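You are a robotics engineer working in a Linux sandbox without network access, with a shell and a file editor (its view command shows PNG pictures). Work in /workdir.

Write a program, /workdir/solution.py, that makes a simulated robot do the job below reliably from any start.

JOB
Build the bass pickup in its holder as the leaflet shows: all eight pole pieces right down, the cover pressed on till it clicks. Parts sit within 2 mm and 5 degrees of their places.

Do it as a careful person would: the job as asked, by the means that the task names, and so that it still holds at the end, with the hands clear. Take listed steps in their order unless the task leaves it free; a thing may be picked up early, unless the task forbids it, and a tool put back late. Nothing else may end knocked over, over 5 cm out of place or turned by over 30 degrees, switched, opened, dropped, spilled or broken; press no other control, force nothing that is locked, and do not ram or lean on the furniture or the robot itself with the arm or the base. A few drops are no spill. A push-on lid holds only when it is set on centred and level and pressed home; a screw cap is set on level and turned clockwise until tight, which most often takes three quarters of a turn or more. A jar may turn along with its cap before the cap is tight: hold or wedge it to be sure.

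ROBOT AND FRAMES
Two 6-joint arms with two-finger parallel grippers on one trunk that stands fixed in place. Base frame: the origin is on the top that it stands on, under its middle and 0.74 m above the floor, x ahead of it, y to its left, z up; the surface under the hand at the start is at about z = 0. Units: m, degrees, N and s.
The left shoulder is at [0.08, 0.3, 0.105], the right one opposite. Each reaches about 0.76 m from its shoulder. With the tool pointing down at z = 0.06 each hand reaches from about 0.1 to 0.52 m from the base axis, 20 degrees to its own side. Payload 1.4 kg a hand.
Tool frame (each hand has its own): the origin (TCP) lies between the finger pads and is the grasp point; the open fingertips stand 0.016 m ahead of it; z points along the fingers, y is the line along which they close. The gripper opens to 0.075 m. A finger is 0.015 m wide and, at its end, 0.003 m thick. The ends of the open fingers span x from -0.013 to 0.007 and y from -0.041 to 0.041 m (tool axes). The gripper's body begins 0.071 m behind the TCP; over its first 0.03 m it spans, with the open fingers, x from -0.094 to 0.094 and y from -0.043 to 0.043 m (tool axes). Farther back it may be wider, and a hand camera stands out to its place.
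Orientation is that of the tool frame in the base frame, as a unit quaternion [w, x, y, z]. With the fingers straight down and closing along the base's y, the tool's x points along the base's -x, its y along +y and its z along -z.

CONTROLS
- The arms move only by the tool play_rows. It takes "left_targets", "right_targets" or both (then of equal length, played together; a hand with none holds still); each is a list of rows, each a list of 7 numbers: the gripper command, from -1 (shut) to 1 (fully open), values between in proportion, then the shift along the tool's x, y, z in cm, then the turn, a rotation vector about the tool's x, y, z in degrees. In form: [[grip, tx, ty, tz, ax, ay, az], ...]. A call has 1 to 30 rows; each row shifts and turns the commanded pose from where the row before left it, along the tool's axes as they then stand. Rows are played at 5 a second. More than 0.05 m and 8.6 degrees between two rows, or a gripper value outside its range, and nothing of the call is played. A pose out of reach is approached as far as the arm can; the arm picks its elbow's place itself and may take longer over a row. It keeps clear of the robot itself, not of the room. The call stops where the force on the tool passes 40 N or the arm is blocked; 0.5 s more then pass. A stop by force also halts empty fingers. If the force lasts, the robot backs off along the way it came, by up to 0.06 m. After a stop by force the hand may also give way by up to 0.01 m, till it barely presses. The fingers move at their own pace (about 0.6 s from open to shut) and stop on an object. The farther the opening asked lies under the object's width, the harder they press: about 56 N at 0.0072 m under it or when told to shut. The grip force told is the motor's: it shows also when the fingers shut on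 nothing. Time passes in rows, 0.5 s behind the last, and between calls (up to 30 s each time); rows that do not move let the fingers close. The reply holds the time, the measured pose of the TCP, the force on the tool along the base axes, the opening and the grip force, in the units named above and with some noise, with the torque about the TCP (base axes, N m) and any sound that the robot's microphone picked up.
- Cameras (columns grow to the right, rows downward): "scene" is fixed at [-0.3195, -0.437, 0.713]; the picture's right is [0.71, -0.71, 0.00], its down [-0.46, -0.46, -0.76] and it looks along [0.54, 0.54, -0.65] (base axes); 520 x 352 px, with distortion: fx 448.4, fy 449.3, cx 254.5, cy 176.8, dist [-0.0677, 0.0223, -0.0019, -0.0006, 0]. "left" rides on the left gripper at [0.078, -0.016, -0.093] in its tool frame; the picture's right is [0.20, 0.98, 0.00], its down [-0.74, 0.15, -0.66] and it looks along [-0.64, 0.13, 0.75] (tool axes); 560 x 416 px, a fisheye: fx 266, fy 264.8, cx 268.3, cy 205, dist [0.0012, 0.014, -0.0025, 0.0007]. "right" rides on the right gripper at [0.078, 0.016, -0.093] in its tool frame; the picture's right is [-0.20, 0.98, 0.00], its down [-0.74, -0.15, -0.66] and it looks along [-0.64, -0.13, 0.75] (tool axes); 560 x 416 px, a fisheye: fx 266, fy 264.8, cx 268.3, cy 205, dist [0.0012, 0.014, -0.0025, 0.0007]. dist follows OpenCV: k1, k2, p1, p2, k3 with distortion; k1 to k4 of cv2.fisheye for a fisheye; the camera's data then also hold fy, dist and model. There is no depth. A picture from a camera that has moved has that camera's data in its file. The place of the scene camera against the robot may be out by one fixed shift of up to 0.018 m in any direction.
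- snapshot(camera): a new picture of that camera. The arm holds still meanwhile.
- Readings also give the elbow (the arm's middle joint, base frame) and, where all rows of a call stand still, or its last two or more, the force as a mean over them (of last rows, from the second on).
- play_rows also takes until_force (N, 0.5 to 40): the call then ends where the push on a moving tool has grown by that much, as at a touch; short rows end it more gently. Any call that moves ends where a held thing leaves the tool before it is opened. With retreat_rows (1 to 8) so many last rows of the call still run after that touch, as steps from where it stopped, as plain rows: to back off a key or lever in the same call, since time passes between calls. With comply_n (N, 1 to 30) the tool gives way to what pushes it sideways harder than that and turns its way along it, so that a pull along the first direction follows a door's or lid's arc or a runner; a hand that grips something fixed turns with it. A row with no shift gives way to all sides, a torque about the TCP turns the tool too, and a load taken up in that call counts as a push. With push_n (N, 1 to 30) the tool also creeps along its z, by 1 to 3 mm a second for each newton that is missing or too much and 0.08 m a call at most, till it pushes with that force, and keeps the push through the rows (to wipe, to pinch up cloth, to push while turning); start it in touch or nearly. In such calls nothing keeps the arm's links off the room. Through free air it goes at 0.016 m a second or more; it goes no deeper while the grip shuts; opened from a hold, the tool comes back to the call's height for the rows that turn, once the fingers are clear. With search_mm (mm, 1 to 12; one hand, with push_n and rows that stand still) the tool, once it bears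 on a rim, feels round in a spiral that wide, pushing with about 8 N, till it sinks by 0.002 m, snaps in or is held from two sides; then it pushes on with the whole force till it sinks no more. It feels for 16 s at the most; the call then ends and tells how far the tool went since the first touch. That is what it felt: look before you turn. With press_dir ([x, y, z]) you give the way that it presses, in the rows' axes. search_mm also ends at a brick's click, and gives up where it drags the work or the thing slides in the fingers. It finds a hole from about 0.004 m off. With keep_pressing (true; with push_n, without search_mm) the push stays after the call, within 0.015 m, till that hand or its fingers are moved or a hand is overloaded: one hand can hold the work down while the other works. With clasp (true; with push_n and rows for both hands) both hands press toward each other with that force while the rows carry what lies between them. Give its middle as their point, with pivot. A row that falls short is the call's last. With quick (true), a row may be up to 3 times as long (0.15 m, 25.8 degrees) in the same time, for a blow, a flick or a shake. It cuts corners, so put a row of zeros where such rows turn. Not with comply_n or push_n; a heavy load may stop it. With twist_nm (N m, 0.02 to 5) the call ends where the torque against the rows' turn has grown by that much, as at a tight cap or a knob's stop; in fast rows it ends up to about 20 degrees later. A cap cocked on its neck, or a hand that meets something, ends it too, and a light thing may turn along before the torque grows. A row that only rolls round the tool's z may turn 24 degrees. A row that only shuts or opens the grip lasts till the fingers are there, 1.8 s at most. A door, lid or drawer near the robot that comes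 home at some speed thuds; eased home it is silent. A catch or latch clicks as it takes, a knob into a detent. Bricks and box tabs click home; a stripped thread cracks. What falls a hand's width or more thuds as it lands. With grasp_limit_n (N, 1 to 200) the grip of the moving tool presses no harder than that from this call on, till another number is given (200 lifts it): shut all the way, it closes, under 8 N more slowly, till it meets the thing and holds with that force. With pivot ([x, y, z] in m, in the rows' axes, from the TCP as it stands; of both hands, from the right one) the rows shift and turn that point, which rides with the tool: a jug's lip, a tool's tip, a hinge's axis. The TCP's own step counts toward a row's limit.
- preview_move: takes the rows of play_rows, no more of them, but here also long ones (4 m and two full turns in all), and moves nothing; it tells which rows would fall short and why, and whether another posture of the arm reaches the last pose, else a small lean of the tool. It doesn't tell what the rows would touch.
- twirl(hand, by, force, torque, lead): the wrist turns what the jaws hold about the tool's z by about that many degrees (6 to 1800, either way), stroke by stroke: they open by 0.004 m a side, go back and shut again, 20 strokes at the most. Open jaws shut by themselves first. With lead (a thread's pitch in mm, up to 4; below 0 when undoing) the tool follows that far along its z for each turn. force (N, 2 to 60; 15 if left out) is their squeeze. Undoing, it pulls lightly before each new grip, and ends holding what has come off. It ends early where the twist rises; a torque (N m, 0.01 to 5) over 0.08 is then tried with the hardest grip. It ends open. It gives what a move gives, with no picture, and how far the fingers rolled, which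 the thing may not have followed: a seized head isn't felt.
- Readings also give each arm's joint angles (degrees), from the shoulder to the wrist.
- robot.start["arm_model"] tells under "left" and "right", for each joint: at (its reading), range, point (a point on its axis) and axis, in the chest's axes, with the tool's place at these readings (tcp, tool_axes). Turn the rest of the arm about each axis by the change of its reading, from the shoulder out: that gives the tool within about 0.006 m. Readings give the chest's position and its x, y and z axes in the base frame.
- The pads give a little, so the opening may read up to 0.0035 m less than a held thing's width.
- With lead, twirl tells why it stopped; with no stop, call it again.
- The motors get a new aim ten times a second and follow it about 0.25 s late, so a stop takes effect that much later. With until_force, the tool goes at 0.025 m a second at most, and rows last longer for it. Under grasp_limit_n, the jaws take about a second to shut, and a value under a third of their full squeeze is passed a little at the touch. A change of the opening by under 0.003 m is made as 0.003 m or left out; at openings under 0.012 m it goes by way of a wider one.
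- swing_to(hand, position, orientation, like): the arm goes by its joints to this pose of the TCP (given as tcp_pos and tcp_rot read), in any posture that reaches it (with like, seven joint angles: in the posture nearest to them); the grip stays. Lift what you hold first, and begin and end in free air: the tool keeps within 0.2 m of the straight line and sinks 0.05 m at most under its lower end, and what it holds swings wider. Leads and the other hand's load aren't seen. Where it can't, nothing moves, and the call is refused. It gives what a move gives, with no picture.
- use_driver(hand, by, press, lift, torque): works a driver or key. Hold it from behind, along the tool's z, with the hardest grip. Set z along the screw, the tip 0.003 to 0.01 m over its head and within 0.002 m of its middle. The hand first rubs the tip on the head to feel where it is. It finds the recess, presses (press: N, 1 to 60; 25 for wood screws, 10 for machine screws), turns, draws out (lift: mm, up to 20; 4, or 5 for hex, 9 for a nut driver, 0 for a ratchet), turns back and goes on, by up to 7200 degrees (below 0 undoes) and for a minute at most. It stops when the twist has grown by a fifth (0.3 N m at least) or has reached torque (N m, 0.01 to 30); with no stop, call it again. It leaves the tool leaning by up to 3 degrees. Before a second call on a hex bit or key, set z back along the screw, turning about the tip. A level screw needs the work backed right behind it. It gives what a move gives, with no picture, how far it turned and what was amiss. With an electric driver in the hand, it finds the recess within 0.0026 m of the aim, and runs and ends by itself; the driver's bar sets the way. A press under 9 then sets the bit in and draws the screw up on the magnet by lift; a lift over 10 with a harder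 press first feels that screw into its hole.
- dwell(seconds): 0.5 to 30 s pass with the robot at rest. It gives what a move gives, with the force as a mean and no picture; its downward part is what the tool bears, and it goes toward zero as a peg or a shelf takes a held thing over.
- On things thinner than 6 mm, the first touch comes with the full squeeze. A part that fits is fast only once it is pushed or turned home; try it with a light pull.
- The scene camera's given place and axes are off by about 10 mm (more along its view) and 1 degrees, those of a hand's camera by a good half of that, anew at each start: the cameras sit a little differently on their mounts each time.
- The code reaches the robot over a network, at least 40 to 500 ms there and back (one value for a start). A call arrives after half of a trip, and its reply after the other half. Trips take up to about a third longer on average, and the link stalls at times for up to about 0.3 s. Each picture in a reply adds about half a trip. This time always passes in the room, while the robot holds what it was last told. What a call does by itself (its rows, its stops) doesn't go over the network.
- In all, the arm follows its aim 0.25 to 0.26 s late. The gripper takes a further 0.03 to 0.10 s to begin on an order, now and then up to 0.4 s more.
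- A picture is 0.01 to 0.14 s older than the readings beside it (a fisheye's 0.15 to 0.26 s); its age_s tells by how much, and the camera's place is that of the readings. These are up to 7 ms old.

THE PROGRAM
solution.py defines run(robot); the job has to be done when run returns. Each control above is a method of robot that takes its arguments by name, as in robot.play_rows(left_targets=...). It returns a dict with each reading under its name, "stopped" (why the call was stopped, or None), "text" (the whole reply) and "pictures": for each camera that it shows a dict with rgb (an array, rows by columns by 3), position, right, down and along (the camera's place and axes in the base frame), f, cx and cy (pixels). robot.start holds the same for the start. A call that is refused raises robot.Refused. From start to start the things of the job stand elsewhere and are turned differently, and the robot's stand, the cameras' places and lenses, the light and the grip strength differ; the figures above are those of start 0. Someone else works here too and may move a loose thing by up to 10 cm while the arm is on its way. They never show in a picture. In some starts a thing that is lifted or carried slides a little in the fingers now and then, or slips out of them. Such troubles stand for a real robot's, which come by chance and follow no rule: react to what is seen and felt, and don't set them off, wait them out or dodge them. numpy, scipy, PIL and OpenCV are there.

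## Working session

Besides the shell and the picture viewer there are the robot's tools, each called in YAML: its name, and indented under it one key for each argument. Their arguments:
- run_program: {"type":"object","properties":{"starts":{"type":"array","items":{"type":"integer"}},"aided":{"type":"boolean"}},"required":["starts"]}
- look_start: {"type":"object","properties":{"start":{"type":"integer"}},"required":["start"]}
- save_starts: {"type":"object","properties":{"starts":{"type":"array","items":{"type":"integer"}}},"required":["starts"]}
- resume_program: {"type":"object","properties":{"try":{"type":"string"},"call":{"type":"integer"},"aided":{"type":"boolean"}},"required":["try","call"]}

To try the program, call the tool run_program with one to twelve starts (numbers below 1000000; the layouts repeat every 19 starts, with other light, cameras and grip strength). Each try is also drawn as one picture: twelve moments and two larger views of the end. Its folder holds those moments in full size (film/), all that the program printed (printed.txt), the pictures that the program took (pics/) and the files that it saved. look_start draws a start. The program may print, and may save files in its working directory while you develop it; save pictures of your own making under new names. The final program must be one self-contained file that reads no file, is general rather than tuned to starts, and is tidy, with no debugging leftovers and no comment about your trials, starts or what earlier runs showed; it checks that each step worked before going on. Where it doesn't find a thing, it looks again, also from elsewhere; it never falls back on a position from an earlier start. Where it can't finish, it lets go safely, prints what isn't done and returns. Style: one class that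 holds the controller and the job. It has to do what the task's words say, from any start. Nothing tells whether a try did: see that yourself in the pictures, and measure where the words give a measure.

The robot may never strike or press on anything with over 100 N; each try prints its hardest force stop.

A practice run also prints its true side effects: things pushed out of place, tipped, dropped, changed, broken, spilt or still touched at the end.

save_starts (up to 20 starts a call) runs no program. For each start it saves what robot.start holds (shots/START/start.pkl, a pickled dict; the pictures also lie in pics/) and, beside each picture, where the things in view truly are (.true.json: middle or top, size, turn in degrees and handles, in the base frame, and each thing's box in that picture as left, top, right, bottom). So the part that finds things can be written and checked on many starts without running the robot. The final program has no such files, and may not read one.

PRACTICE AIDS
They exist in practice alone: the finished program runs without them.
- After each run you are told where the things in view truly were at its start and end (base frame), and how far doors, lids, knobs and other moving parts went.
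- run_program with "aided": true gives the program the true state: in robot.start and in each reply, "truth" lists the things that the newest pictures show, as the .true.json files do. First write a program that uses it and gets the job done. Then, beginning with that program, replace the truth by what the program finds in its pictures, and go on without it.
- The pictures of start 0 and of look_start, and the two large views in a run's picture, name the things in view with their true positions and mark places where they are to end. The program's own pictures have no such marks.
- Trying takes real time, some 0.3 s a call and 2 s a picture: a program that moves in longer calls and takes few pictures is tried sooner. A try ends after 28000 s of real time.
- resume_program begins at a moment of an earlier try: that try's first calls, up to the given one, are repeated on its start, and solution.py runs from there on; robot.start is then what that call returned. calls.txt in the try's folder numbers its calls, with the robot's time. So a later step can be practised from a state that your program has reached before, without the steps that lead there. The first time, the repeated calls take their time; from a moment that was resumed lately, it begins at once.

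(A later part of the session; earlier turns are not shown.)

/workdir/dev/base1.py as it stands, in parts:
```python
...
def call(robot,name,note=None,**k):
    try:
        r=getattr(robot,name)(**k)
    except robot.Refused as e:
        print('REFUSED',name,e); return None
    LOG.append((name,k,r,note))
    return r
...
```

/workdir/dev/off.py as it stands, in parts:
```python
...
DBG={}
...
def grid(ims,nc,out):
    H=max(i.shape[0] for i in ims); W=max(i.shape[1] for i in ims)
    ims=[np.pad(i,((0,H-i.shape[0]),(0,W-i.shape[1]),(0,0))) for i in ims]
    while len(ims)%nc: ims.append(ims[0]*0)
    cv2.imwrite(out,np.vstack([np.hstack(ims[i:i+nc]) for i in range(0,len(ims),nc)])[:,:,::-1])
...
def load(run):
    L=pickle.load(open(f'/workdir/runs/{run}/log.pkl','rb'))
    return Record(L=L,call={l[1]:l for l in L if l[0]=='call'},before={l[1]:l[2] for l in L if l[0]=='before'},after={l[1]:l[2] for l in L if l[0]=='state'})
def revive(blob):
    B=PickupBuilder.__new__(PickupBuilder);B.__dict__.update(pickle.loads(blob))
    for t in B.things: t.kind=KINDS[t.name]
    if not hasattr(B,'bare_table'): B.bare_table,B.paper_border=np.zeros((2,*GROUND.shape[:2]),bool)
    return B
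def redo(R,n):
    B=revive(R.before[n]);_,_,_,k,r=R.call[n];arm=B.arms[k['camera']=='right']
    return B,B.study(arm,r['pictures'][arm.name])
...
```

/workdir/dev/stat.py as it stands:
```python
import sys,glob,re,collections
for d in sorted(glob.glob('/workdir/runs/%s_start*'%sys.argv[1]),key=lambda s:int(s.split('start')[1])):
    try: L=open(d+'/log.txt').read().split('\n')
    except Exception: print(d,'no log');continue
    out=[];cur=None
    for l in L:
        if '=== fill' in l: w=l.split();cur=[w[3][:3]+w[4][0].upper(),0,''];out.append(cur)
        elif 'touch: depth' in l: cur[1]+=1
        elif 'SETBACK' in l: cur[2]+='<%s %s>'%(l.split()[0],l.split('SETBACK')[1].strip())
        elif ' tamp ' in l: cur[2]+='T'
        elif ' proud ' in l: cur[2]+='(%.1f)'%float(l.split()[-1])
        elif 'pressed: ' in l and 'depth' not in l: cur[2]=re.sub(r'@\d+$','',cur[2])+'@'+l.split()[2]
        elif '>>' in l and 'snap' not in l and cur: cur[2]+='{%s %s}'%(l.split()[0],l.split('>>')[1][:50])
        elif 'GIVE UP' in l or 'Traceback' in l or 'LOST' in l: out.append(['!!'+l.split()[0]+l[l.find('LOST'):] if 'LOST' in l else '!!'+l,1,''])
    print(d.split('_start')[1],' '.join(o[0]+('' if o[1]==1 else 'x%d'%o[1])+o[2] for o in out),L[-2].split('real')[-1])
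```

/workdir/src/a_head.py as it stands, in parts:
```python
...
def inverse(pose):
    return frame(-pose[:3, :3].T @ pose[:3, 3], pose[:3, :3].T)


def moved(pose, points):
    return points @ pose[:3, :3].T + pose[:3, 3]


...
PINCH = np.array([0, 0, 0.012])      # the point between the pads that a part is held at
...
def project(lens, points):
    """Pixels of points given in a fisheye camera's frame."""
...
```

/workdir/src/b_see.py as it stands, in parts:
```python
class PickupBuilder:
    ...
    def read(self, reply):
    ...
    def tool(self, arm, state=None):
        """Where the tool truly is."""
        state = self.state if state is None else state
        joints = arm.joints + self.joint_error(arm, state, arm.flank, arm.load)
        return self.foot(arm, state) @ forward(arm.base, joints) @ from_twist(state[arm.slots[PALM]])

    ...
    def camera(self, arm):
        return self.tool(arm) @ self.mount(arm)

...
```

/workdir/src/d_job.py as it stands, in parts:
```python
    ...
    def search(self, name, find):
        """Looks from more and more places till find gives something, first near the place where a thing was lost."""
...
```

```bash
cd /workdir && python3 dev/stat.py 022; cat dev/log.sh; dev/log.sh 022_start24 220 | awk '$1>=40' | head -90
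```

```text
21 plaL coiL coiL polL polR polR polR polR polR polRT(-0.2) polR covR@21  895.545 cpu 30.197 pics 57
22 plaL coiL coiL polL polL !!125LOST ['pole'] polL polL polL polL polL polL covL@25  913.728 cpu 35.190 pics 61
23 plaLx2 coiL coiL polL polL polLT(0.3) polL polL polL polL polR covL@21  911.222 cpu 33.974 pics 58
24 plaLx2 coiL coiLx0<88 a coil had to be moved nearer first> !!88LOST ['coil'] !!134 GIVE UP no coil was found within reach  400.813 cpu 18.882 pics 39
35 plaL coiL coiL polL polR polR polR polR polR polR polR covR@21  818.343 cpu 30.137 pics 56
36 plaL coiL coiLx0{64  stopped in row 6 (left hand): the held thing left}<65 a part slipped out of the fingers> coiL polL polLT(0.6) polL polL polL polL polL polR covLx2@21  1032.828 cpu 32.690 pics 61
37 plaR coiRx0<49 the fingers did not get round the coil> coiLx0{58  stopped in row 8 (left hand): the held thing left}<59 a part slipped out of the fingers> coiL coiLx0{93  stopped in row 11 (left hand): the held thing lef}<94 a part slipped out of the fingers> !!137 GIVE UP no coil was found within reach  374.306 cpu 17.982 pics 39
38 plaL coiL coiL polL polL polL polL polR polR polRT(0.3) polR covR@21  797.788 cpu 31.857 pics 57
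39 plaL coiL coiL polL polL polR polR polR polL polL polR covR@25  799.830 cpu 31.128 pics 56
45 plaL coiLx0{47  stopped in row 9 (left hand): the held thing left}<48 a part slipped out of the fingers> coiLx0<51 the coil is gone> !!51LOST ['coil'] coiL coiL polL polR polR polRT(-0.3) polR polR polR polR covR@17  935.853 cpu 34.771 pics 62
49 plaLx2 coiL coiL polL polL polL polR polR polR polL polRT(0.1) covR@21  861.579 cpu 32.906 pics 58
52 plaL coiL coiL polR polL polL polL polL polL polRx2 polL covR@17  786.470 cpu 32.799 pics 57
#!/bin/sh
cut -c1-${2:-210} /workdir/runs/$1/log.txt | grep -v -e nudge -e CHECKP | sed 's/+pla[^ ]* //; s/+pol[^ ]* //g; s/+coi[^ ]* //g'
 40      settle 1 [-0.02 -0.65 -0.    0.45  0.33  0.11] h 2.9
 41      settle 2 [ 0.29 -0.17 -0.    0.62  0.22  0.22] h 2.8
 42 touch: depth 1.318 miss [0.37 0.12 0.   0.6  0.24 0.29] force [-3.4  2.4  2.7]
 43 pressed: depth [0.16 0.29 2.92] force [ 0.9 -0.2 10.7]
 47    look left [T-E [ 2.27  0.88 -0.59] tilt 0/0.2] 
 47 seated True [-0.15 -0.1   0.72]
 47 === fill coil left lean 5.000 cost 1.652 [ 0.42  0.18 -0.  ] [0.3  0.12 0.03]
 49    look left [T-E [ 2.21  1.05 -0.39] tilt 0/0.2] 
 50      settle 0 [-1.13 -0.01 -0.01 -0.    0.35 -0.24] h 10.1
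 51      settle 1 [ 0.5  -1.01 -0.   -0.29 -0.01 -0.24] h 10.1
 52      settle 2 [ 0.15 -0.05 -0.    0.02 -0.02  0.69] h 9.8
 53      lower -1.063
 55      lower 0.643
 55 lowered, left 0.643
 56 in hand [-0.54  0.19 -0.61 -0.06  0.03  0.77] opening 0.022
 59    look left *coi:0.93/5 [T-E [2.24 0.45 0.04] tilt 1/0.7] 
 60      settle 0 [ 0.57 -0.46 -0.01 -0.03 -0.08 -0.07] h 6.5
 61    look left *coi:0.95/0 [T-E [1.9  0.89 0.15] tilt 1/1.1] 
 61      settle 0 [ 0.75 -0.11 -0.01  0.01 -0.1  -0.02] h 6.4
 62      settle 1 [ 0.47 -0.28 -0.01  0.01 -0.09  0.44] h 6.3
 63      settle 2 [-0.74  0.77 -0.01  0.27  0.23  0.02] h 6.0
 64      settle 3 [ 1.61 -0.96 -0.01 -0.14 -0.29  0.04] h 6.1
 65      settle 4 [ 0.42 -0.19 -0.01  0.07 -0.01  0.03] h 5.9
 66 touch: depth 1.633 miss [0.01 0.09 0.   0.05 0.08 0.06] force [-2.4  0.7  2. ]
 67 pressed: depth [ 0.1  -0.63  7.47] force [-0.8  0.1  6.5]
 71    look left [T-E [ 2.3   1.06 -0.11] tilt 0/0.3] 
 71 seated True [-0.02  0.03  0.08]
 71 === fill coil left lean -28.000 cost 9.843 [ 0.15  0.27 -0.  ] [ 0.16 -0.    0.  ]
 74    look left [T-E [ 2.31  0.99 -0.11] tilt 0/0.3] 
 75      settle 0 [ 0.6   0.6  -0.06  0.19 -0.36  0.17] h 8.2
 76      lower 1.444
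 78      lower -0.164
 78 lowered, left -0.164
 79 in hand [ 2.31 -1.31 -0.46 -0.86 -1.53 -0.06] opening 0.022
 88    look left coi:0.24/15 [T-E [ 2.47  1.02 -0.15] tilt 0/0.3] LOST ['coil']
 88 SETBACK a coil had to be moved nearer first
 91    look right [T-E [ 2.5   1.   -0.16] tilt 0/0.3] 
 94    look left [T-E [ 2.45  1.11 -0.03] tilt 0/0.3] 
 97    look right [T-E [ 2.45  1.17 -0.01] tilt 0/0.3] 
 99    look right [T-E [ 2.51  1.09 -0.13] tilt 0/0.2] 
101    look right [T-E [ 2.54  1.13 -0.13] tilt 0/0.2] 
103    look right [T-E [ 2.56  1.14 -0.14] tilt 0/0.2] 
105    look right [T-E [ 2.54  1.11 -0.14] tilt 0/0.2] 
107    look right [T-E [ 2.56  1.18 -0.14] tilt 0/0.2] 
110    look right [T-E [ 2.58  1.17 -0.14] tilt 0/0.2] 
112    look right [T-E [ 2.58  1.17 -0.14] tilt 0/0.2] 
114    look right [T-E [ 2.58  1.17 -0.14] tilt 0/0.2] 
117    look left [T-E [ 2.58  1.16 -0.14] tilt 0/0.2] 
119    look left [T-E [ 2.47  1.12 -0.13] tilt 0/0.3] 
121    look left [T-E [ 2.39  1.2  -0.08] tilt 0/0.3] 
123    look left [T-E [ 2.37  1.19 -0.05] tilt 0/0.4] 
125    look left [T-E [ 2.36  1.21 -0.03] tilt 0/0.3] 
127    look left [T-E [ 2.39  1.21 -0.03] tilt 0/0.3] 
130    look left [T-E [ 2.3   1.19 -0.03] tilt 0/0.3] 
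132    look left [T-E [ 2.3   1.19 -0.03] tilt 0/0.3] 
134    look left [T-E [ 2.29  1.19 -0.03] tilt 0/0.3] 
134 GIVE UP no coil was found within reach
135 real 400.813 cpu 18.882 pics 39
```

View /workdir/runs/022_start24/film.png

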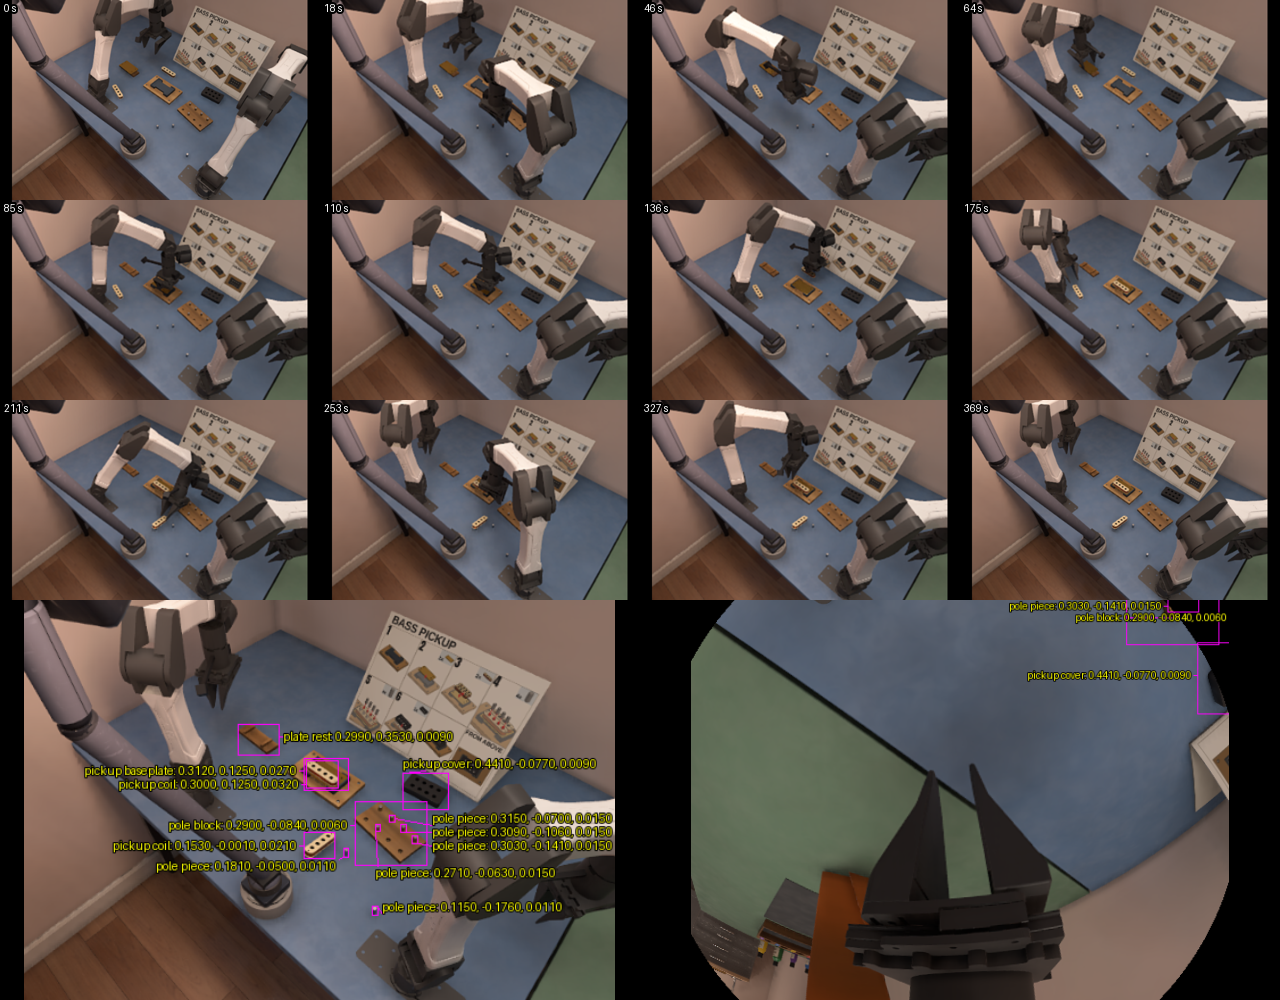

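```bash
cd /workdir && cat dev/off.py dev/show.py; grep -n "survey" runs/022_start24/log.txt; dev/log.sh 022_start37 200 | sed 's/\[T-E[^]]*\][^]]*\]//g' | awk '$1>=40 && $1<=100' | grep -v settle
```

```text
import pickle,sys,time,json,glob
DBG={}
def dbg(tag,*a):
    if tag in DBG: DBG[tag](*a)
exec(compile(''.join(open(f'/workdir/src/{f}.py').read() for f in ('a_head','b_see','c_move','d_job')),'src','exec'))
np.set_printoptions(precision=2,suppress=True,linewidth=190)
def runname(st): return f'007_start{st}' if st<10 else f'008_start{st}'
def grid(ims,nc,out):
    H=max(i.shape[0] for i in ims); W=max(i.shape[1] for i in ims)
    ims=[np.pad(i,((0,H-i.shape[0]),(0,W-i.shape[1]),(0,0))) for i in ims]
    while len(ims)%nc: ims.append(ims[0]*0)
    cv2.imwrite(out,np.vstack([np.hstack(ims[i:i+nc]) for i in range(0,len(ims),nc)])[:,:,::-1])
def overlay(B,shot,sc=1,label=None,gamma=1):
    im=cv2.resize(np.ascontiguousarray((255*(shot.rgb/255)**gamma).astype(np.uint8)[::-1,::-1]),None,fx=sc,fy=sc,interpolation=cv2.INTER_CUBIC)
    for t in B.things:
        if t.arm not in (None,shot.arm): continue
        T=inverse(B.camera(shot.arm))@B.pose(t)
        if T[2,3]<0.02: continue
        e=B.visible_edges(shot,t.name,T,t)[0];col=(0,255,0) if id(t) in shot.fits else (255,0,0)
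        for u in project(shot.lens,moved(T,e[:,POINT])):
            c=(int((559.5-u[0])*sc),int((415.5-u[1])*sc))
            if sc>1.5: cv2.circle(im,c,1,col,-1)
            elif 0<=c[0]<im.shape[1] and 0<=c[1]<im.shape[0]: im[c[1],c[0]]=col
    if label is not None: cv2.putText(im,str(label),(5,18),0,0.6,(255,255,0),2)
    return im
def replay(st,each=None):
    L=pickle.load(open(f'/workdir/runs/{runname(st)}/log.pkl','rb'));start=pickle.load(open(f'/workdir/shots/{st}/start.pkl','rb'))
    B=PickupBuilder(Record(start=start));truth={};k_=0
    for n,k,r,note in L:
        for t in (r.get('truth') or []): truth[(t['name'],tuple(t['centre']))]=t
        if n=='snapshot':
            arm=B.arms[k['camera']=='right'];arm.command=note[2]
            shot=B.study(arm,r['pictures'][arm.name])
            if each: each(B,shot,k_)
            k_+=1
        else: B.read(r)
    return B,list(truth.values())
def fitcrop(s,f,half=70,sc=3,label=None,pose=None):
    pose=f.pose if pose is None else pose
    found,nn,stg,_=find_edges(s,pose,f.edges,1.5);px=project(s.lens,moved(pose,f.edges[:,POINT]));ok=(abs(((found-px)*nn).sum(1))<0.7)*ramp(stg,.75,2.25)>.5
    c=px.mean(0).astype(int);im=np.pad(s.rgb.astype(np.uint8),((300,300),(300,300),(0,0)))[c[1]+300-half:c[1]+300+half,c[0]+300-half:c[0]+300+half]
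    im=cv2.resize(im,None,fx=sc,fy=sc,interpolation=cv2.INTER_CUBIC)
    for u,o in zip(px,ok): cv2.circle(im,tuple(int(a) for a in (u-c+half+.5)*sc),1,(0,255,0) if o else (255,0,0),-1)
    im=im[::-1,::-1].copy()
    if label: cv2.putText(im,label,(3,14),0,0.5,(255,255,255),1)
    return im
def load(run):
    L=pickle.load(open(f'/workdir/runs/{run}/log.pkl','rb'))
    return Record(L=L,call={l[1]:l for l in L if l[0]=='call'},before={l[1]:l[2] for l in L if l[0]=='before'},after={l[1]:l[2] for l in L if l[0]=='state'})
def revive(blob):
    B=PickupBuilder.__new__(PickupBuilder);B.__dict__.update(pickle.loads(blob))
    for t in B.things: t.kind=KINDS[t.name]
    if not hasattr(B,'bare_table'): B.bare_table,B.paper_border=np.zeros((2,*GROUND.shape[:2]),bool)
    return B
def redo(R,n):
    B=revive(R.before[n]);_,_,_,k,r=R.call[n];arm=B.arms[k['camera']=='right']
    return B,B.study(arm,r['pictures'][arm.name])
def zoom(im,sc,box): return im[int(box[1]*sc):int(box[3]*sc),int(box[0]*sc):int(box[2]*sc)]
# show.py run calls [scale] [box] [raw]
exec(open('/workdir/dev/off.py').read())
R=load(sys.argv[1]);ns=[int(a) for a in sys.argv[2].split(',')];sc=float(sys.argv[3]) if len(sys.argv)>3 else 1
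box=[int(a) for a in sys.argv[4].split(',')] if len(sys.argv)>4 and sys.argv[4]!='-' else (0,0,560,416);ims=[]
for n in ns:
    B,s=redo(R,n)
    if 'raw' in sys.argv: B.things=[]
    im=zoom(overlay(B,s,sc,gamma=0.8),sc,box).copy();cv2.putText(im,str(n),(5,18),0,0.6,(255,255,0),2);ims.append(im)
grid(ims,max(1,min(len(ims),1700//ims[0].shape[1])),'/workdir/tmp/a.png');print('ok')
9: 19 survey ['block', 'cover', 'pole', 'pole', 'pole', 'pole', 'pole', 'pole', 'holder', 'coil', 'pole', 'plate', 'coil']
 40    look right  
 40 seated True [-0.21 -0.43  0.76]
 40 === fill coil right lean 15.000 cost 2.298 [ 0.42 -0.01  0.  ] [ 0.3  -0.07  0.03]
 42    look right  
 45      lower 2.467
 47      lower -2.828
 49      lower 4.151
 49 SETBACK the fingers did not get round the coil
 49 === fill coil left lean 10.000 cost 2.390 [ 0.39  0.1  -0.  ] [ 0.3  -0.07  0.02]
 53    look left  
 55      lower -0.593
 55 lowered, left -0.593
 56 in hand [-0.74  0.65  0.68  0.02 -0.01  0.03] opening 0.021
 58    >> stopped in row 8 (left hand): the held thing left the tool; the commanded pose is now the measured one
 58    STOP stopped in row 8 (left hand): the held thing left the tool; the commanded pose is now the measured one
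 59 SETBACK a part slipped out of the fingers
 59 === fill coil left lean 15.000 cost 3.977 [ 0.42 -0.01  0.  ] [ 0.3  -0.07  0.02]
 61    look left  
 64      lower 1.752
 66      lower -1.898
 68      lower -4.740
 70      lower 1.400
 70 lowered, left 1.400
 71 in hand [ 2.2  -2.77 -1.55 -0.7  -0.26 -0.21] opening 0.021
 74    look left *coi:0.91/3  
 77    look left *coi:0.90/1  
 79 touch: depth 1.361 miss [ 0.06 -0.35  0.    0.1  -0.24  0.21] force [-2.5  2.3  0.7]
 80 pressed: depth [ 0.36 -0.46  8.2 ] force [-1.7  1.3  6.6]
 84    look left  
 84 seated True [-0.01  0.37 -0.2 ]
 84 === fill coil left lean 15.000 cost 2.726 [ 0.41  0.05 -0.  ] [ 0.32 -0.07  0.02]
 86    look left  
 90      lower 0.953
 90 lowered, left 0.953
 91 in hand [-0.68  0.16 -0.96 -0.03  0.46 -0.02] opening 0.021
 93    >> stopped in row 11 (left hand): the held thing left the tool; the commanded pose is now the measured one
 93    STOP stopped in row 11 (left hand): the held thing left the tool; the commanded pose is now the measured one
 94 SETBACK a part slipped out of the fingers
 97    look right  
 99    look right  
```

View /workdir/runs/022_start37/film.png

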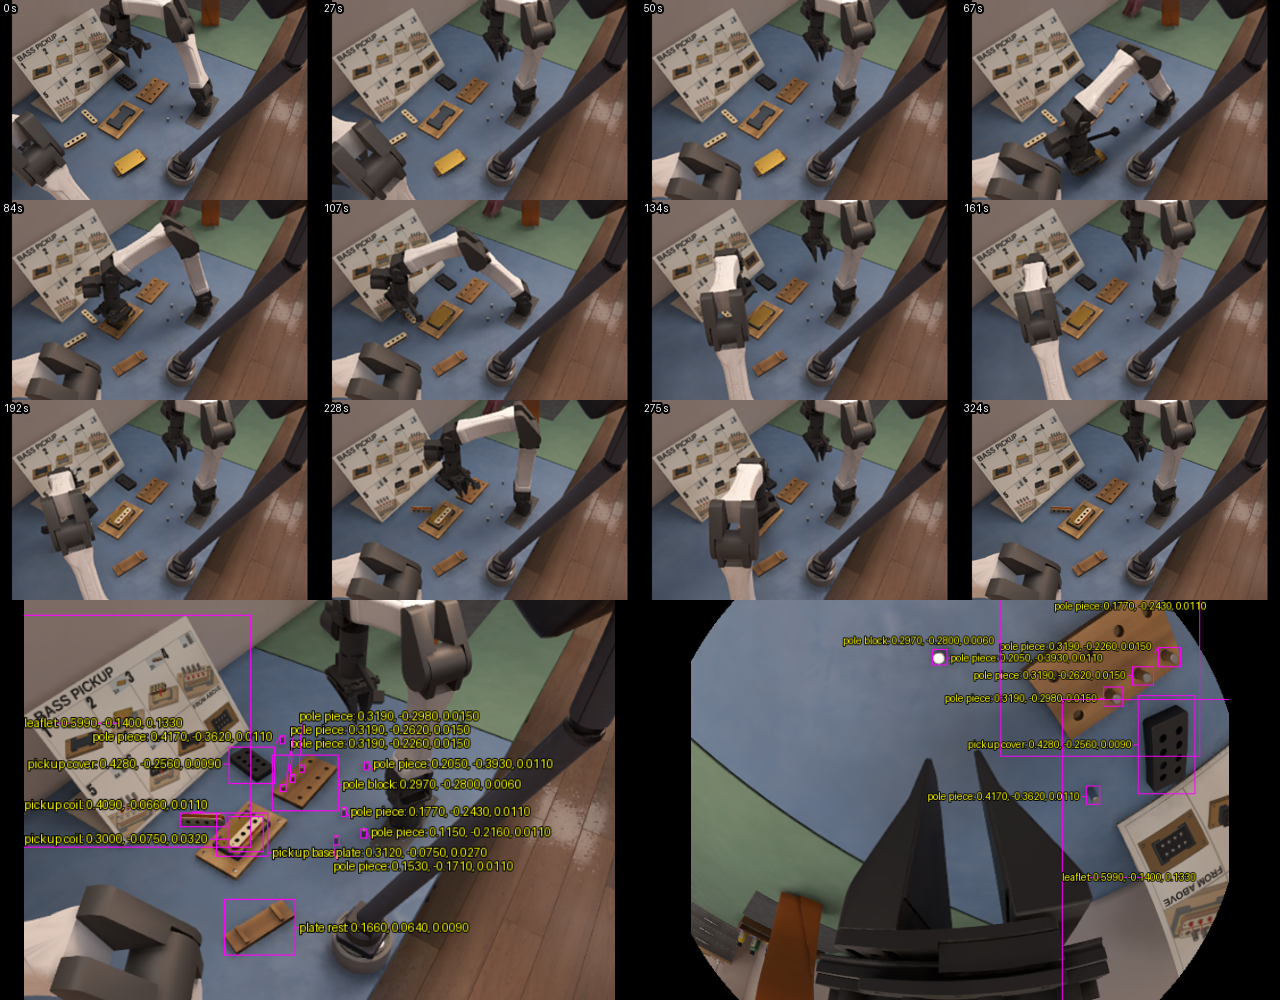

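```bash
cd /workdir && cat dev/slides.py; grep -l "held thing left\|slipped out" runs/0{18,20,21,22}*/log.txt; grep -B12 "slipped out" runs/021*/log.txt | grep -e "=== fill" -e STOP -e slipped -e "in hand" | cut -c1-200; grep "slide allowed" runs/022*/log.txt | cut -c1-160
```

```text
import sys; ARG=sys.argv[1:]; sys.argv=sys.argv[:1]
exec(open('/workdir/dev/off.py').read())
import os
for d in sorted(glob.glob('/workdir/runs/%s_start*'%ARG[0])):
    run=os.path.basename(d);R=load(run);txt=[]
    # true tilt and height of each carried thing against the read tool, per call
    for side in ('left','right'):
        ep=[]
        def flush():
            if len(ep)>2:
                v=np.array([e[2] for e in ep]);j=np.linalg.norm(np.diff(v[:,:3],axis=0),axis=1)
                if j.max()>float(ARG[1]) or v[:,3].max()>=5: txt.append((ep[0][1],[(e[0],*np.round(e[2],1).tolist()) for e in ep[:9]]))
            ep.clear()
        for n in sorted(R.call):
            r=R.call[n][4]
            if side+'_tcp_pos' not in r: continue
            if r[side+'_grasp_force']<5 or r[side+'_gripper_width']<0.004: flush();continue
            T=frame(r[side+'_tcp_pos'],Rotation.from_quat(np.roll(r[side+'_tcp_rot'],-1)).as_matrix())
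            w=r[side+'_gripper_width'];key='pole piece' if w<0.012 else 'coil' if w<0.03 else 'pickup'
            c=[u for u in r.get('truth') or [] if key in u['name'] and (key!='pickup' or 'coil' not in u['name'])]
            if not c: continue
            B=revive(R.after[max(k for k in R.after if k<=n)]);arm=B.arms[side=='right'];B.read(r);T=B.tool(arm)
            u=min(c,key=lambda u:np.linalg.norm(u['centre']-moved(T,PINCH)));p=moved(inverse(T),u['centre'])*1000
            if np.linalg.norm(p-PINCH*1000)<25: ep.append((n,u['name'],np.r_[p,u['tilt']]))
        flush()
    print(run)
    for t in txt: print('   ',t[0],' '.join('%d:(%.0f %.0f %.0f t%d)'%e for e in t[1]))
runs/020_start4/log.txt
runs/022_start36/log.txt
runs/022_start37/log.txt
runs/022_start45/log.txt
runs/022_start23/log.txt:127 slide allowed pole 4.217 [-0.03  0.03 -0.19  0.03  1.31  0.  ]
runs/022_start39/log.txt: 30 slide allowed plate 91.059 [-0.28 -0.04 -2.2  -0.02 -0.5  -0.22]
runs/022_start45/log.txt:154 slide allowed pole 10.513 [-0.06  0.13 -0.79 -0.01  2.21 -0.  ]
```

```bash
cd /workdir && grep -B12 "slipped out" runs/020_start4/log.txt | grep -e "=== fill" -e STOP -e slipped -e "in hand" | cut -c1-200
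cat > tmp/sl2.py <<'E'
import sys; ARG=sys.argv[1:]; sys.argv=sys.argv[:1]
exec(open('/workdir/dev/off.py').read())
import os,re
# per carry: truth of part in tool frame at: after grip, after rise, after travel
for d in sorted(glob.glob('/workdir/runs/02[012]_start*')):
    run=os.path.basename(d);R=load(run);out=[];k=0
    for l in open(d+'/log.txt'):
        if '=== fill' in l: name,side=l.split()[3:5]
        if 'in hand' in l:
            n=int(l.split()[0]);k+=1;v=[]
            B=revive(R.after[max(j for j in R.after if j<=n)]);arm=B.arms[side=='right']
            key={'pole':'pole piece','coil':'coil','plate':'baseplate','cover':'cover'}[name]
            for m in range(n,n+5):
                if m not in R.call: break
                r=R.call[m][4]
                if side+'_tcp_pos' not in r: v.append(None);continue
                B.read(r);T=B.tool(arm);c=[u for u in r.get('truth') or [] if key in u['name']]
                if not c: v.append(None);continue
                u=min(c,key=lambda u:np.linalg.norm(u['centre']-moved(T,PINCH)));v.append(np.r_[moved(inverse(T),u['centre'])*1000,u['tilt'],T[2,3]*1000])
            if v[0] is None: continue
            ch=[(m,x-v[0]) for m,x in enumerate(v) if x is not None and np.linalg.norm((x-v[0])[[0,2]])>2.2]
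            if ch: out.append('#%d %s@%d +%d (%.1f %.1f %.1f t%.0f)'%(k,name,n,ch[0][0],*ch[0][1][:4]))
    print(run,' | '.join(out))
E
python3 tmp/sl2.py
```

```text
 58 === fill coil left lean 5.000 cost 1.219 [0.43 0.18 0.  ] [0.32 0.12 0.02]
 63 in hand [-0.51  0.39  0.55 -0.1  -0.01  0.1 ] opening 0.021
 64    STOP stopped in row 6 (left hand): the held thing left the tool; the commanded pose is now the measured one
 65 SETBACK a part slipped out of the fingers
020_start3 #1 plate@36 +2 (2.9 0.1 -0.3 t2) | #9 pole@186 +2 (2.7 -0.3 -0.3 t0)
020_start4 #2 coil@46 +2 (2.4 0.3 -0.6 t0) | #3 coil@63 +1 (0.9 0.7 13.7 t0) | #4 coil@75 +2 (2.6 1.9 -2.2 t1) | #6 pole@116 +2 (2.2 0.3 -0.3 t0) | #7 pole@133 +2 (-2.3 0.1 -0.2 t0) | #12 pole@227 +2 (4.2 -4.8 0.2 t1)
020_start5 #1 plate@26 +3 (5.3 5.7 -0.7 t0) | #3 coil@71 +3 (3.4 2.8 4.2 t3) | #4 coil@88 +2 (-4.2 -1.1 -0.4 t1) | #5 pole@111 +2 (-2.8 -0.3 0.5 t0) | #6 pole@131 +4 (-2.4 0.2 -0.1 t0) | #9 pole@192 +2 (-3.4 -0.1 0.8 t0) | #12 pole@261 +2 (-2.4 -5.4 0.6 t-1)
021_start19 #2 coil@45 +2 (-2.6 0.1 0.1 t0) | #3 coil@65 +2 (-2.6 1.2 -0.0 t0) | #4 pole@82 +2 (-2.2 -0.6 0.2 t0) | #9 pole@177 +2 (1.9 -2.6 -1.3 t1) | #11 pole@213 +2 (4.6 -4.4 -1.5 t0)
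021_start20 #2 coil@42 +4 (2.4 1.3 -0.3 t1) | #3 coil@61 +4 (-2.3 -1.3 -0.3 t1) | #6 pole@114 +2 (2.9 -3.9 -0.6 t0) | #7 pole@132 +2 (3.6 -0.3 -1.2 t1) | #9 pole@179 +2 (-3.2 -2.3 0.7 t0) | #10 pole@197 +2 (2.2 -3.6 -0.4 t0) | #11 pole@227 +2 (2.4 1.4 -0.6 t-1) | #12 cover@254 +4 (-2.1 -0.3 -0.8 t1)
021_start25 #2 coil@44 +2 (2.6 0.3 0.3 t0) | #4 pole@93 +2 (2.2 -0.9 -0.1 t0) | #10 pole@205 +2 (4.3 -2.2 -0.3 t-1) | #11 pole@222 +2 (4.0 1.2 0.5 t0) | #12 cover@240 +4 (-2.9 1.1 0.2 t1)
021_start26 #1 plate@25 +4 (-2.5 -0.9 0.6 t1) | #2 plate@92 +3 (4.3 1.2 5.1 t1) | #4 coil@152 +2 (3.8 2.7 -0.0 t1) | #5 pole@174 +2 (3.2 0.1 0.9 t1) | #10 pole@278 +4 (-2.2 1.9 0.8 t1) | #11 pole@297 +2 (3.3 0.3 -0.4 t1) | #12 pole@315 +2 (3.1 -1.1 -0.1 t1)
021_start27 #2 coil@46 +2 (2.6 1.8 -0.1 t1) | #3 coil@65 +4 (2.3 1.5 -0.8 t1) | #10 pole@194 +2 (3.7 -4.2 -1.0 t1) | #11 pole@212 +2 (3.6 -2.7 -1.2 t1)
021_start28 #4 pole@90 +2 (-2.8 -0.6 -0.2 t-1) | #8 pole@158 +2 (-3.0 -0.9 1.0 t1) | #9 pole@176 +4 (-2.3 0.0 0.3 t0) | #10 pole@195 +2 (3.2 -1.5 0.3 t0) | #11 pole@212 +2 (3.4 -0.2 0.1 t-1)
021_start29 #3 coil@81 +2 (2.5 3.8 -0.3 t1) | #5 pole@132 +2 (-1.9 -2.0 1.2 t0) | #6 pole@152 +2 (2.2 -4.5 -0.6 t-1) | #7 pole@171 +2 (4.2 -1.8 -0.8 t0) | #10 pole@224 +2 (3.4 -1.4 -0.3 t0) | #11 pole@244 +2 (3.3 -2.0 -0.4 t0)
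021_start30 #7 pole@156 +2 (2.3 -7.8 -0.2 t1) | #9 pole@194 +2 (3.4 -3.0 -0.8 t0) | #11 pole@241 +2 (2.8 -5.6 -0.5 t1) | #12 cover@258 +4 (-3.0 1.0 0.6 t1)
021_start31 #2 coil@48 +2 (-2.5 -0.9 0.4 t1) | #12 cover@245 +2 (-2.7 -1.7 1.0 t0)
021_start32 #1 plate@26 +2 (2.2 2.3 -0.6 t1) | #3 coil@69 +2 (5.2 0.6 -1.1 t1) | #7 pole@150 +2 (2.9 -2.8 0.4 t0) | #9 pole@197 +2 (-2.4 -1.8 0.2 t0) | #10 pole@216 +2 (2.8 -0.3 -0.0 t1) | #11 pole@232 +2 (2.9 -2.3 -0.5 t0) | #12 cover@254 +4 (-2.2 0.9 0.2 t1)
021_start33 #2 plate@93 +3 (4.2 2.4 0.5 t1) | #8 pole@215 +4 (2.5 -5.2 0.1 t0) | #12 pole@300 +3 (2.8 -4.7 -0.0 t0) | #13 cover@324 +2 (3.5 -3.7 -1.4 t1)
021_start34 #2 coil@45 +4 (-2.5 -1.5 0.2 t1) | #3 coil@68 +2 (3.3 -4.9 -0.2 t0) | #4 pole@85 +4 (-3.5 -0.5 1.1 t0) | #6 pole@120 +2 (3.7 -2.9 -1.2 t1) | #10 pole@192 +2 (3.9 -1.9 0.3 t0) | #11 pole@218 +2 (3.3 -1.3 -0.3 t0) | #12 cover@235 +4 (-2.4 0.6 -0.0 t1)
022_start21 #10 pole@184 +2 (3.3 -0.7 0.8 t-1) | #11 pole@213 +2 (3.0 -1.1 -0.7 t1) | #12 cover@232 +4 (-2.6 1.5 -0.1 t2)
022_start22 #1 plate@36 +2 (2.3 1.1 -0.3 t2) | #3 coil@78 +4 (-2.6 -0.1 0.3 t1) | #9 pole@185 +2 (2.8 -0.8 0.4 t-1) | #12 cover@238 +2 (-6.1 -0.6 1.2 t1)
022_start23 #2 coil@59 +2 (3.4 0.6 0.1 t1) | #3 coil@80 +2 (2.5 -1.5 0.2 t1)
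022_start24 #1 plate@25 +3 (6.8 3.9 -0.0 t0) | #3 coil@79 +4 (3.2 3.0 -6.5 t20)
022_start35 #3 coil@66 +2 (-2.5 -0.3 1.2 t1) | #5 pole@104 +2 (-2.6 -1.3 1.0 t1) | #11 pole@214 +2 (5.6 -2.0 -0.6 t1) | #12 cover@233 +4 (-2.4 0.6 -0.4 t1)
022_start36 #1 plate@25 +2 (6.1 2.4 3.5 t1) | #2 coil@44 +2 (3.6 1.3 -0.3 t0) | #3 coil@62 +2 (-1.2 11.7 75.5 t0) | #4 coil@80 +2 (2.9 -1.8 -1.2 t1) | #6 pole@126 +2 (-2.2 1.5 1.5 t0) | #7 pole@154 +4 (-3.0 2.4 0.2 t1) | #10 pole@213 +2 (-3.5 0.8 1.0 t1)
022_start37 #2 coil@56 +2 (12.6 73.6 66.1 t0) | #3 coil@71 +2 (2.6 4.8 0.4 t1) | #4 coil@91 +2 (9.2 -23.3 35.3 t0)
022_start38 #2 coil@46 +2 (-3.4 -1.5 -0.1 t0) | #4 pole@92 +2 (-2.6 -1.5 0.8 t-1) | #9 pole@181 +2 (3.0 -2.7 -0.3 t0) | #10 pole@199 +2 (2.5 -3.7 0.2 t0) | #11 pole@229 +2 (2.9 -5.8 -0.7 t0) | #12 cover@247 +4 (-2.8 1.0 0.1 t1)
022_start39 #1 plate@25 +4 (0.2 0.6 3.2 t2) | #2 coil@50 +4 (2.6 -0.2 0.8 t1) | #4 pole@94 +2 (-2.6 -2.2 0.4 t0) | #6 pole@133 +2 (3.6 -2.8 -1.3 t0) | #7 pole@152 +2 (4.0 1.0 -1.5 t1) | #8 pole@171 +2 (-3.3 1.3 1.5 t1) | #9 pole@190 +2 (2.4 -0.6 -0.8 t0) | #11 pole@227 +2 (2.6 -2.1 -0.6 t1) | #12 cover@247 +4 (-3.1 0.3 -0.0 t1)
022_start45 #1 plate@24 +4 (-2.3 0.5 0.5 t1) | #2 coil@45 +2 (9.2 -42.0 67.3 t-1) | #3 coil@64 +2 (4.1 0.9 -0.7 t1) | #11 pole@240 +2 (4.5 -2.0 -0.2 t2) | #12 pole@265 +2 (4.5 -0.7 -0.6 t0)
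022_start49 #6 pole@129 +2 (-2.0 1.1 1.2 t1) | #8 pole@170 +4 (-2.9 1.7 1.2 t1) | #9 pole@189 +2 (-3.4 -4.4 1.5 t1) | #12 cover@261 +2 (2.6 -3.2 0.1 t0)
022_start52 #1 plate@25 +2 (2.1 1.2 1.2 t1) | #3 coil@71 +2 (3.6 1.4 -0.3 t1) | #12 cover@254 +2 (4.6 -6.3 -0.9 t0)
```

```bash
cd /workdir && grep -h "look" runs/022_start37/log.txt | awk '$1>94{printf "%s ",$1}'; echo; python3 - <<'E'
import glob,re
v={0:[],1:[]}
for f in sorted(glob.glob('/workdir/runs/02[12]_start*/log.txt')):
    k=0;name=None
    for l in open(f):
        if '=== fill' in l: name=l.split()[3]
        if name=='coil' and 'pressed: depth' in l: d=float(re.search(r'\[(.*?)\]',l).group(1).split()[2])
        if name=='coil' and ' seated ' in l: v[min(k,1)].append(round(d,1));k+=1
print(v)
E
python3 dev/show.py 022_start37 97,99,101,103,105,107 1.0 - raw
```

```text
97 99 102 104 106 108 110 112 114 116 119 121 123 125 127 129 131 133 135 137 
{0: [7.9, 7.4, 7.7, 8.1, 7.0, 7.0, 8.1, 7.2, 8.3, 7.8, 7.4, 8.4, 7.8, 6.9, 7.3, 7.5, 7.8, 7.0, 8.2, 7.4, 7.1, 7.7, 7.7, 6.7], 1: [4.8, 4.3, 4.5, 5.4, 4.6, 4.3, 4.9, 3.6, 4.6, 4.1, 5.2, 3.6, 3.8, 4.7, 3.2, 5.1, 2.9, 4.3, 3.5, 4.3, 4.3, 3.0]}Traceback (most recent call last):
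  File "/workdir/dev/show.py", line 6, in <module>
    B,s=redo(R,n)
        ~~~~^^^^^
  File "<string>", line 56, in redo
KeyError: 101
```

```bash
cd /workdir && python3 dev/show.py 022_start37 97,99,102,119,121,123 1.0 - raw
```

```text
ok
```

View /workdir/tmp/a.png

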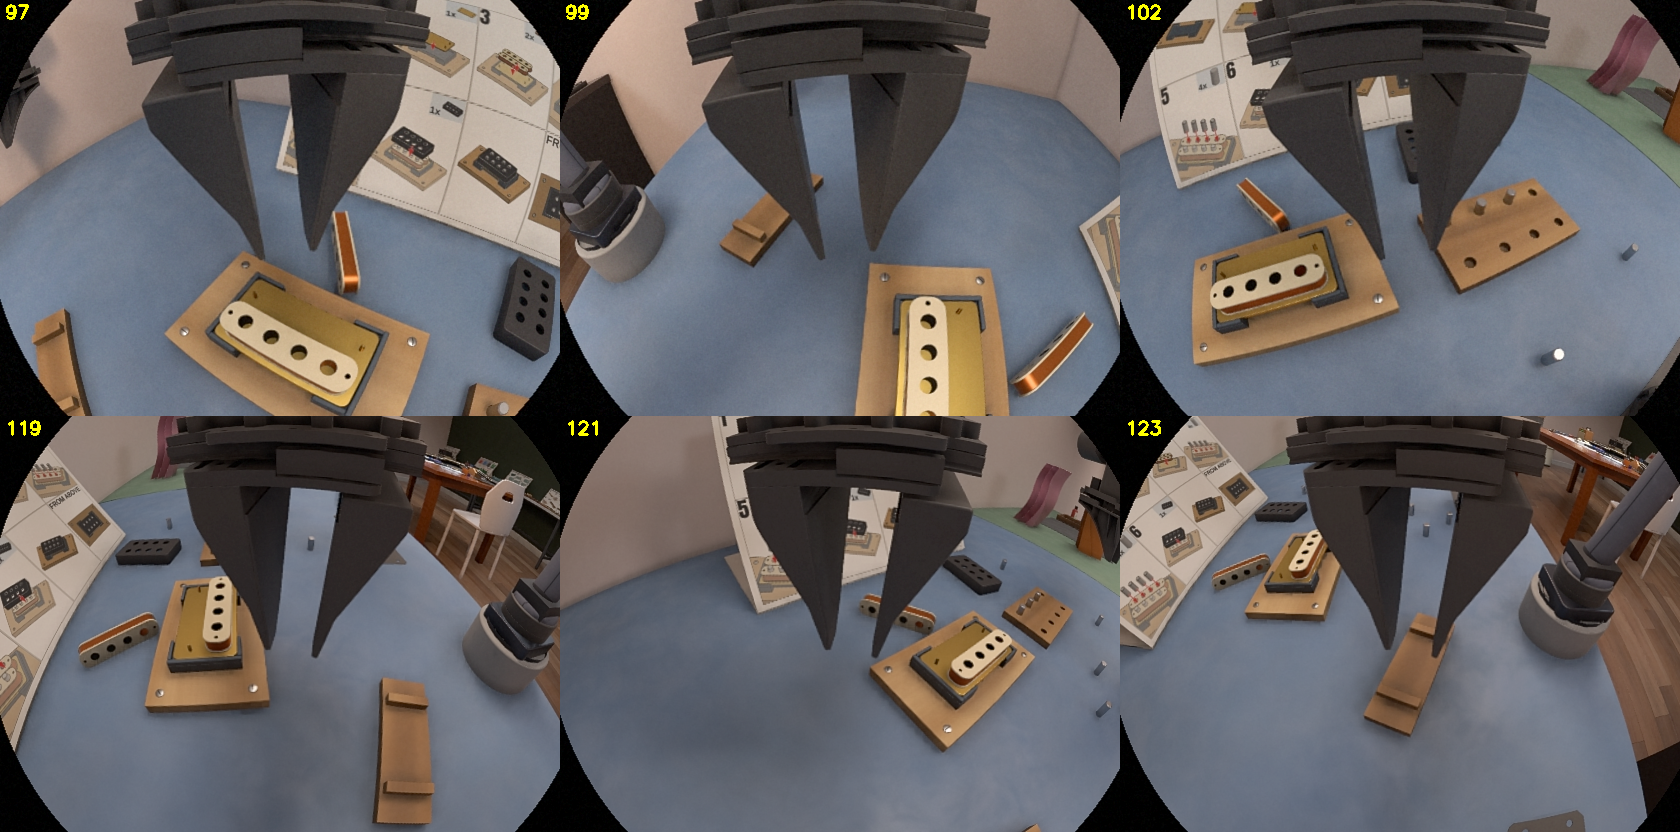

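```bash
cd /workdir && cat > tmp/m1.py <<'E'
exec(open('/workdir/dev/off.py').read())
R=load('022_start24');ims=[]
tgt=np.array([0.133-0.0023,-0.005-0.001,0.0])
def det(B,s,name,guess,score,fit):
    if name=='pole' and np.linalg.norm(guess[:2,3]-tgt[:2])<0.03: print('   guess',guess[:3,3]*1000,fit and round(fit.match,2))
DBG['detect']=det
for n in sorted(R.before):
    if n>80: break
    B=revive(R.after[n]);arm=B.arms[R.call[n][3]['camera']=='right'];p=moved(inverse(B.camera(arm)),tgt+(0,0,0.015));pic=R.call[n][4]['pictures'][arm.name]
    u=project(pic,p)
    if np.linalg.norm(p)<0.33 and 0<u[0]<560 and 0<u[1]<416:
        print(n,arm.name,'dist',round(np.linalg.norm(p),3),u);B,s=redo(R,n)
        im=np.pad(s.rgb.astype(np.uint8),((100,100),(100,100),(0,0)))[int(u[1])+40:int(u[1])+160,int(u[0])+40:int(u[0])+160]
        im=cv2.resize(im[::-1,::-1],None,fx=3,fy=3,interpolation=cv2.INTER_CUBIC);cv2.putText(im,str(n),(5,18),0,0.6,(255,255,0),2);ims.append(im)
grid(ims,4,'/workdir/tmp/a.png')
E
python3 tmp/m1.py
```

```text
8 right dist 0.282 [310.34 214.03]
17 left dist 0.277 [220.15 203.05]
29 left dist 0.316 [ 77.78 225.56]
31 left dist 0.305 [ 68.8  241.18]
39 left dist 0.304 [ 69.59 242.74]
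47 left dist 0.309 [ 68.26 230.55]
59 left dist 0.317 [ 94.28 215.19]
61 left dist 0.309 [ 87.85 227.46]
71 left dist 0.312 [ 85.6  218.85]
```

View /workdir/tmp/a.png

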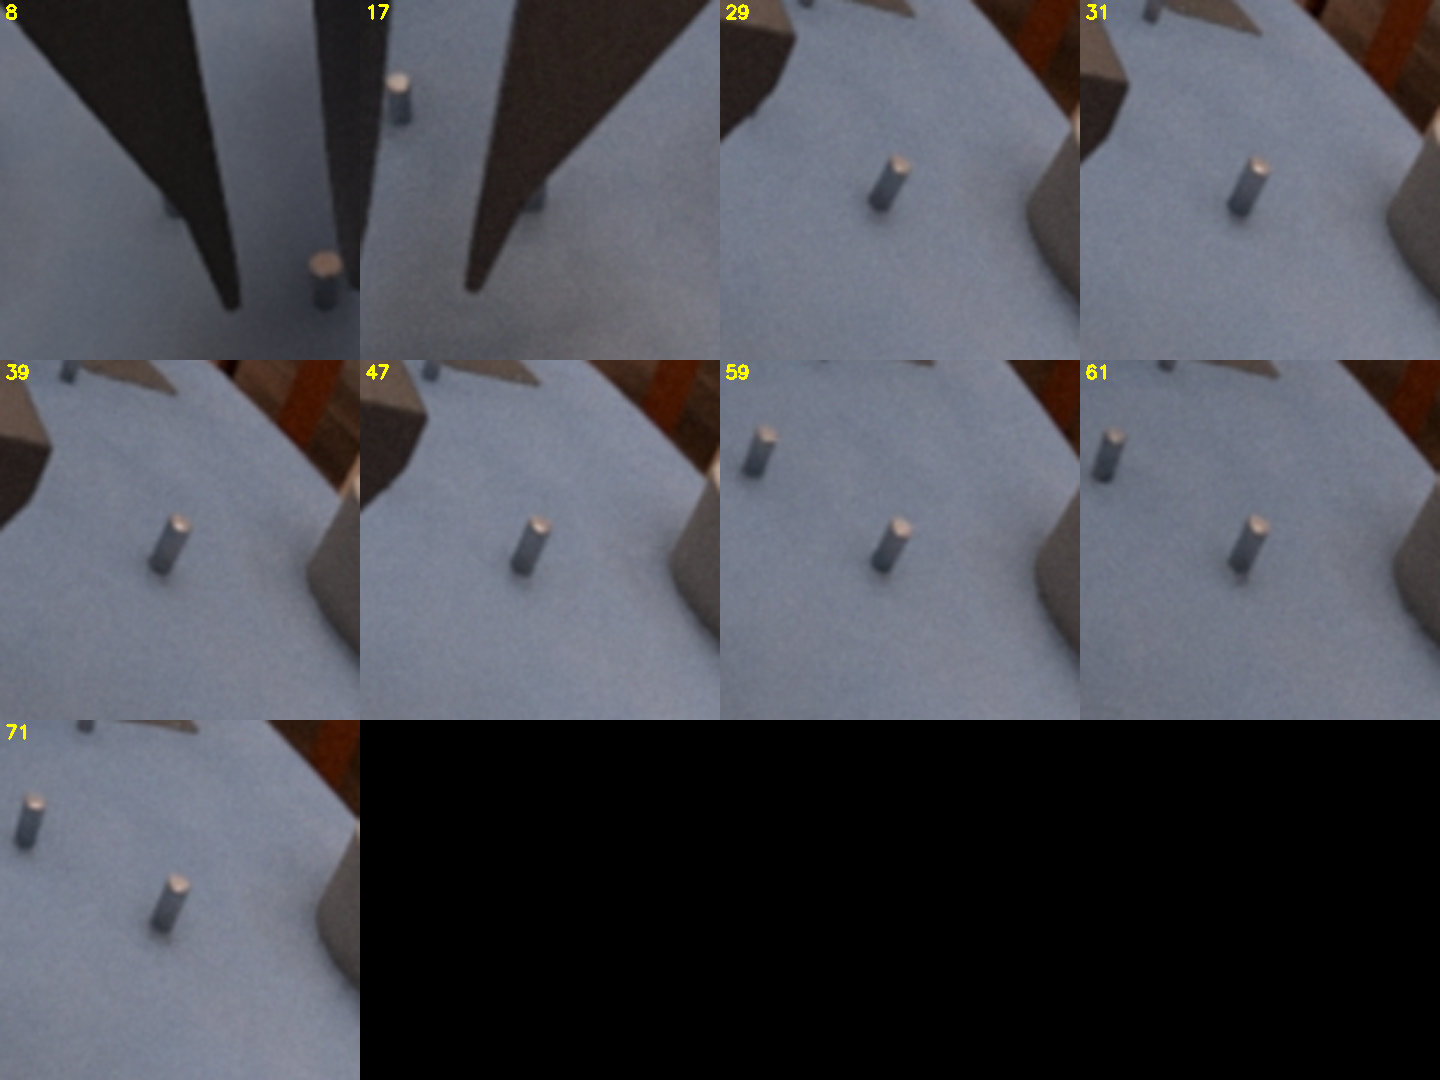

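```bash
cd /workdir && cat dev/trace.py; python3 dev/trace.py 022_start37 43 49; python3 dev/trace.py 022_start37 62 70; python3 - <<'E'
import glob,re,numpy as np
rows=[]
for f in sorted(glob.glob('/workdir/runs/02[12]_start*/log.txt')):
    for l in open(f):
        if '=== fill' in l:
            w=l.split();p=[float(a) for a in re.search(r'\[(.*?)\]',l).group(1).split()];r=np.hypot(p[0]-0.06,p[1]-(0.3 if w[4]=='left' else -0.3));cur=[r];rows.append(cur)
        if ' lower ' in l: cur.append(float(l.split()[-1]))
for lo,hi in ((0,.2),(.2,.3),(.3,.35),(.35,.4),(.4,.44),(.44,.6)):
    v=[r for r in rows if lo<=r[0]<hi and len(r)>1];a=np.array([r[1] for r in v]);print(lo,hi,len(v),'first mean %.2f sd %.2f max %.1f'%(a.mean(),a.std(),abs(a).max()),'tries',np.bincount([len(r)-1 for r in v])[1:])
E
```

```text
import sys; ARG=sys.argv[1:]; sys.argv=sys.argv[:1]
exec(open('/workdir/dev/cmds.py').read()); exec(open('/workdir/dev/bias.py').read().split('\n',1)[1])
def trace(run,lo,hi):
    R=load(run);C={c.n:c for c in commands(run)};B=None
    for n in range(max([k for k in R.after if k<=lo],default=min(R.after)),hi+1):
        if n not in R.call: break
        r=R.call[n][4]
        if n in R.after: B=revive(R.after[n])
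        elif n in C:
            arm=B.arms[C[n].arm=='right'];arm.command=C[n].rows[-1];B.read(r)
        else: continue
        for arm in B.arms:
            if arm.held and n>=lo:
                d=truth_of(B,arm.held,r['truth']);ref=[truth_of(B,u,r['truth']) for u in B.things if u.seat];ref=[x for x in ref if x is not None]
                if d is not None and ref: yield n,R.call[n][2],B,arm,d-np.mean(ref,0),C.get(n)
if __name__=='__main__' and len(ARG)>2:
    for n,name,B,arm,e,c in trace(ARG[0],int(ARG[1]),int(ARG[2])):
        print(n,name[:4],'est',B.pose(arm.held)[:3,3]*1000,'T-E',e,'flank',arm.flank.round(1),'moved',(c.after-c.before)/DEG if c else (arm.joints/DEG).round(),'' if c else arm.load)
0 0.2 44 first mean 0.14 sd 0.77 max 2.0 tries [41  3]
0.2 0.3 81 first mean 0.12 sd 0.84 max 2.4 tries [76  3  2]
0.3 0.35 59 first mean 0.28 sd 0.89 max 2.6 tries [51  8]
0.35 0.4 41 first mean -0.07 sd 1.12 max 2.2 tries [31  9  1]
0.4 0.44 19 first mean 0.48 sd 1.22 max 2.6 tries [13  5  1]
0.44 0.6 33 first mean 0.14 sd 2.00 max 5.0 tries [17 11  4  1]
```

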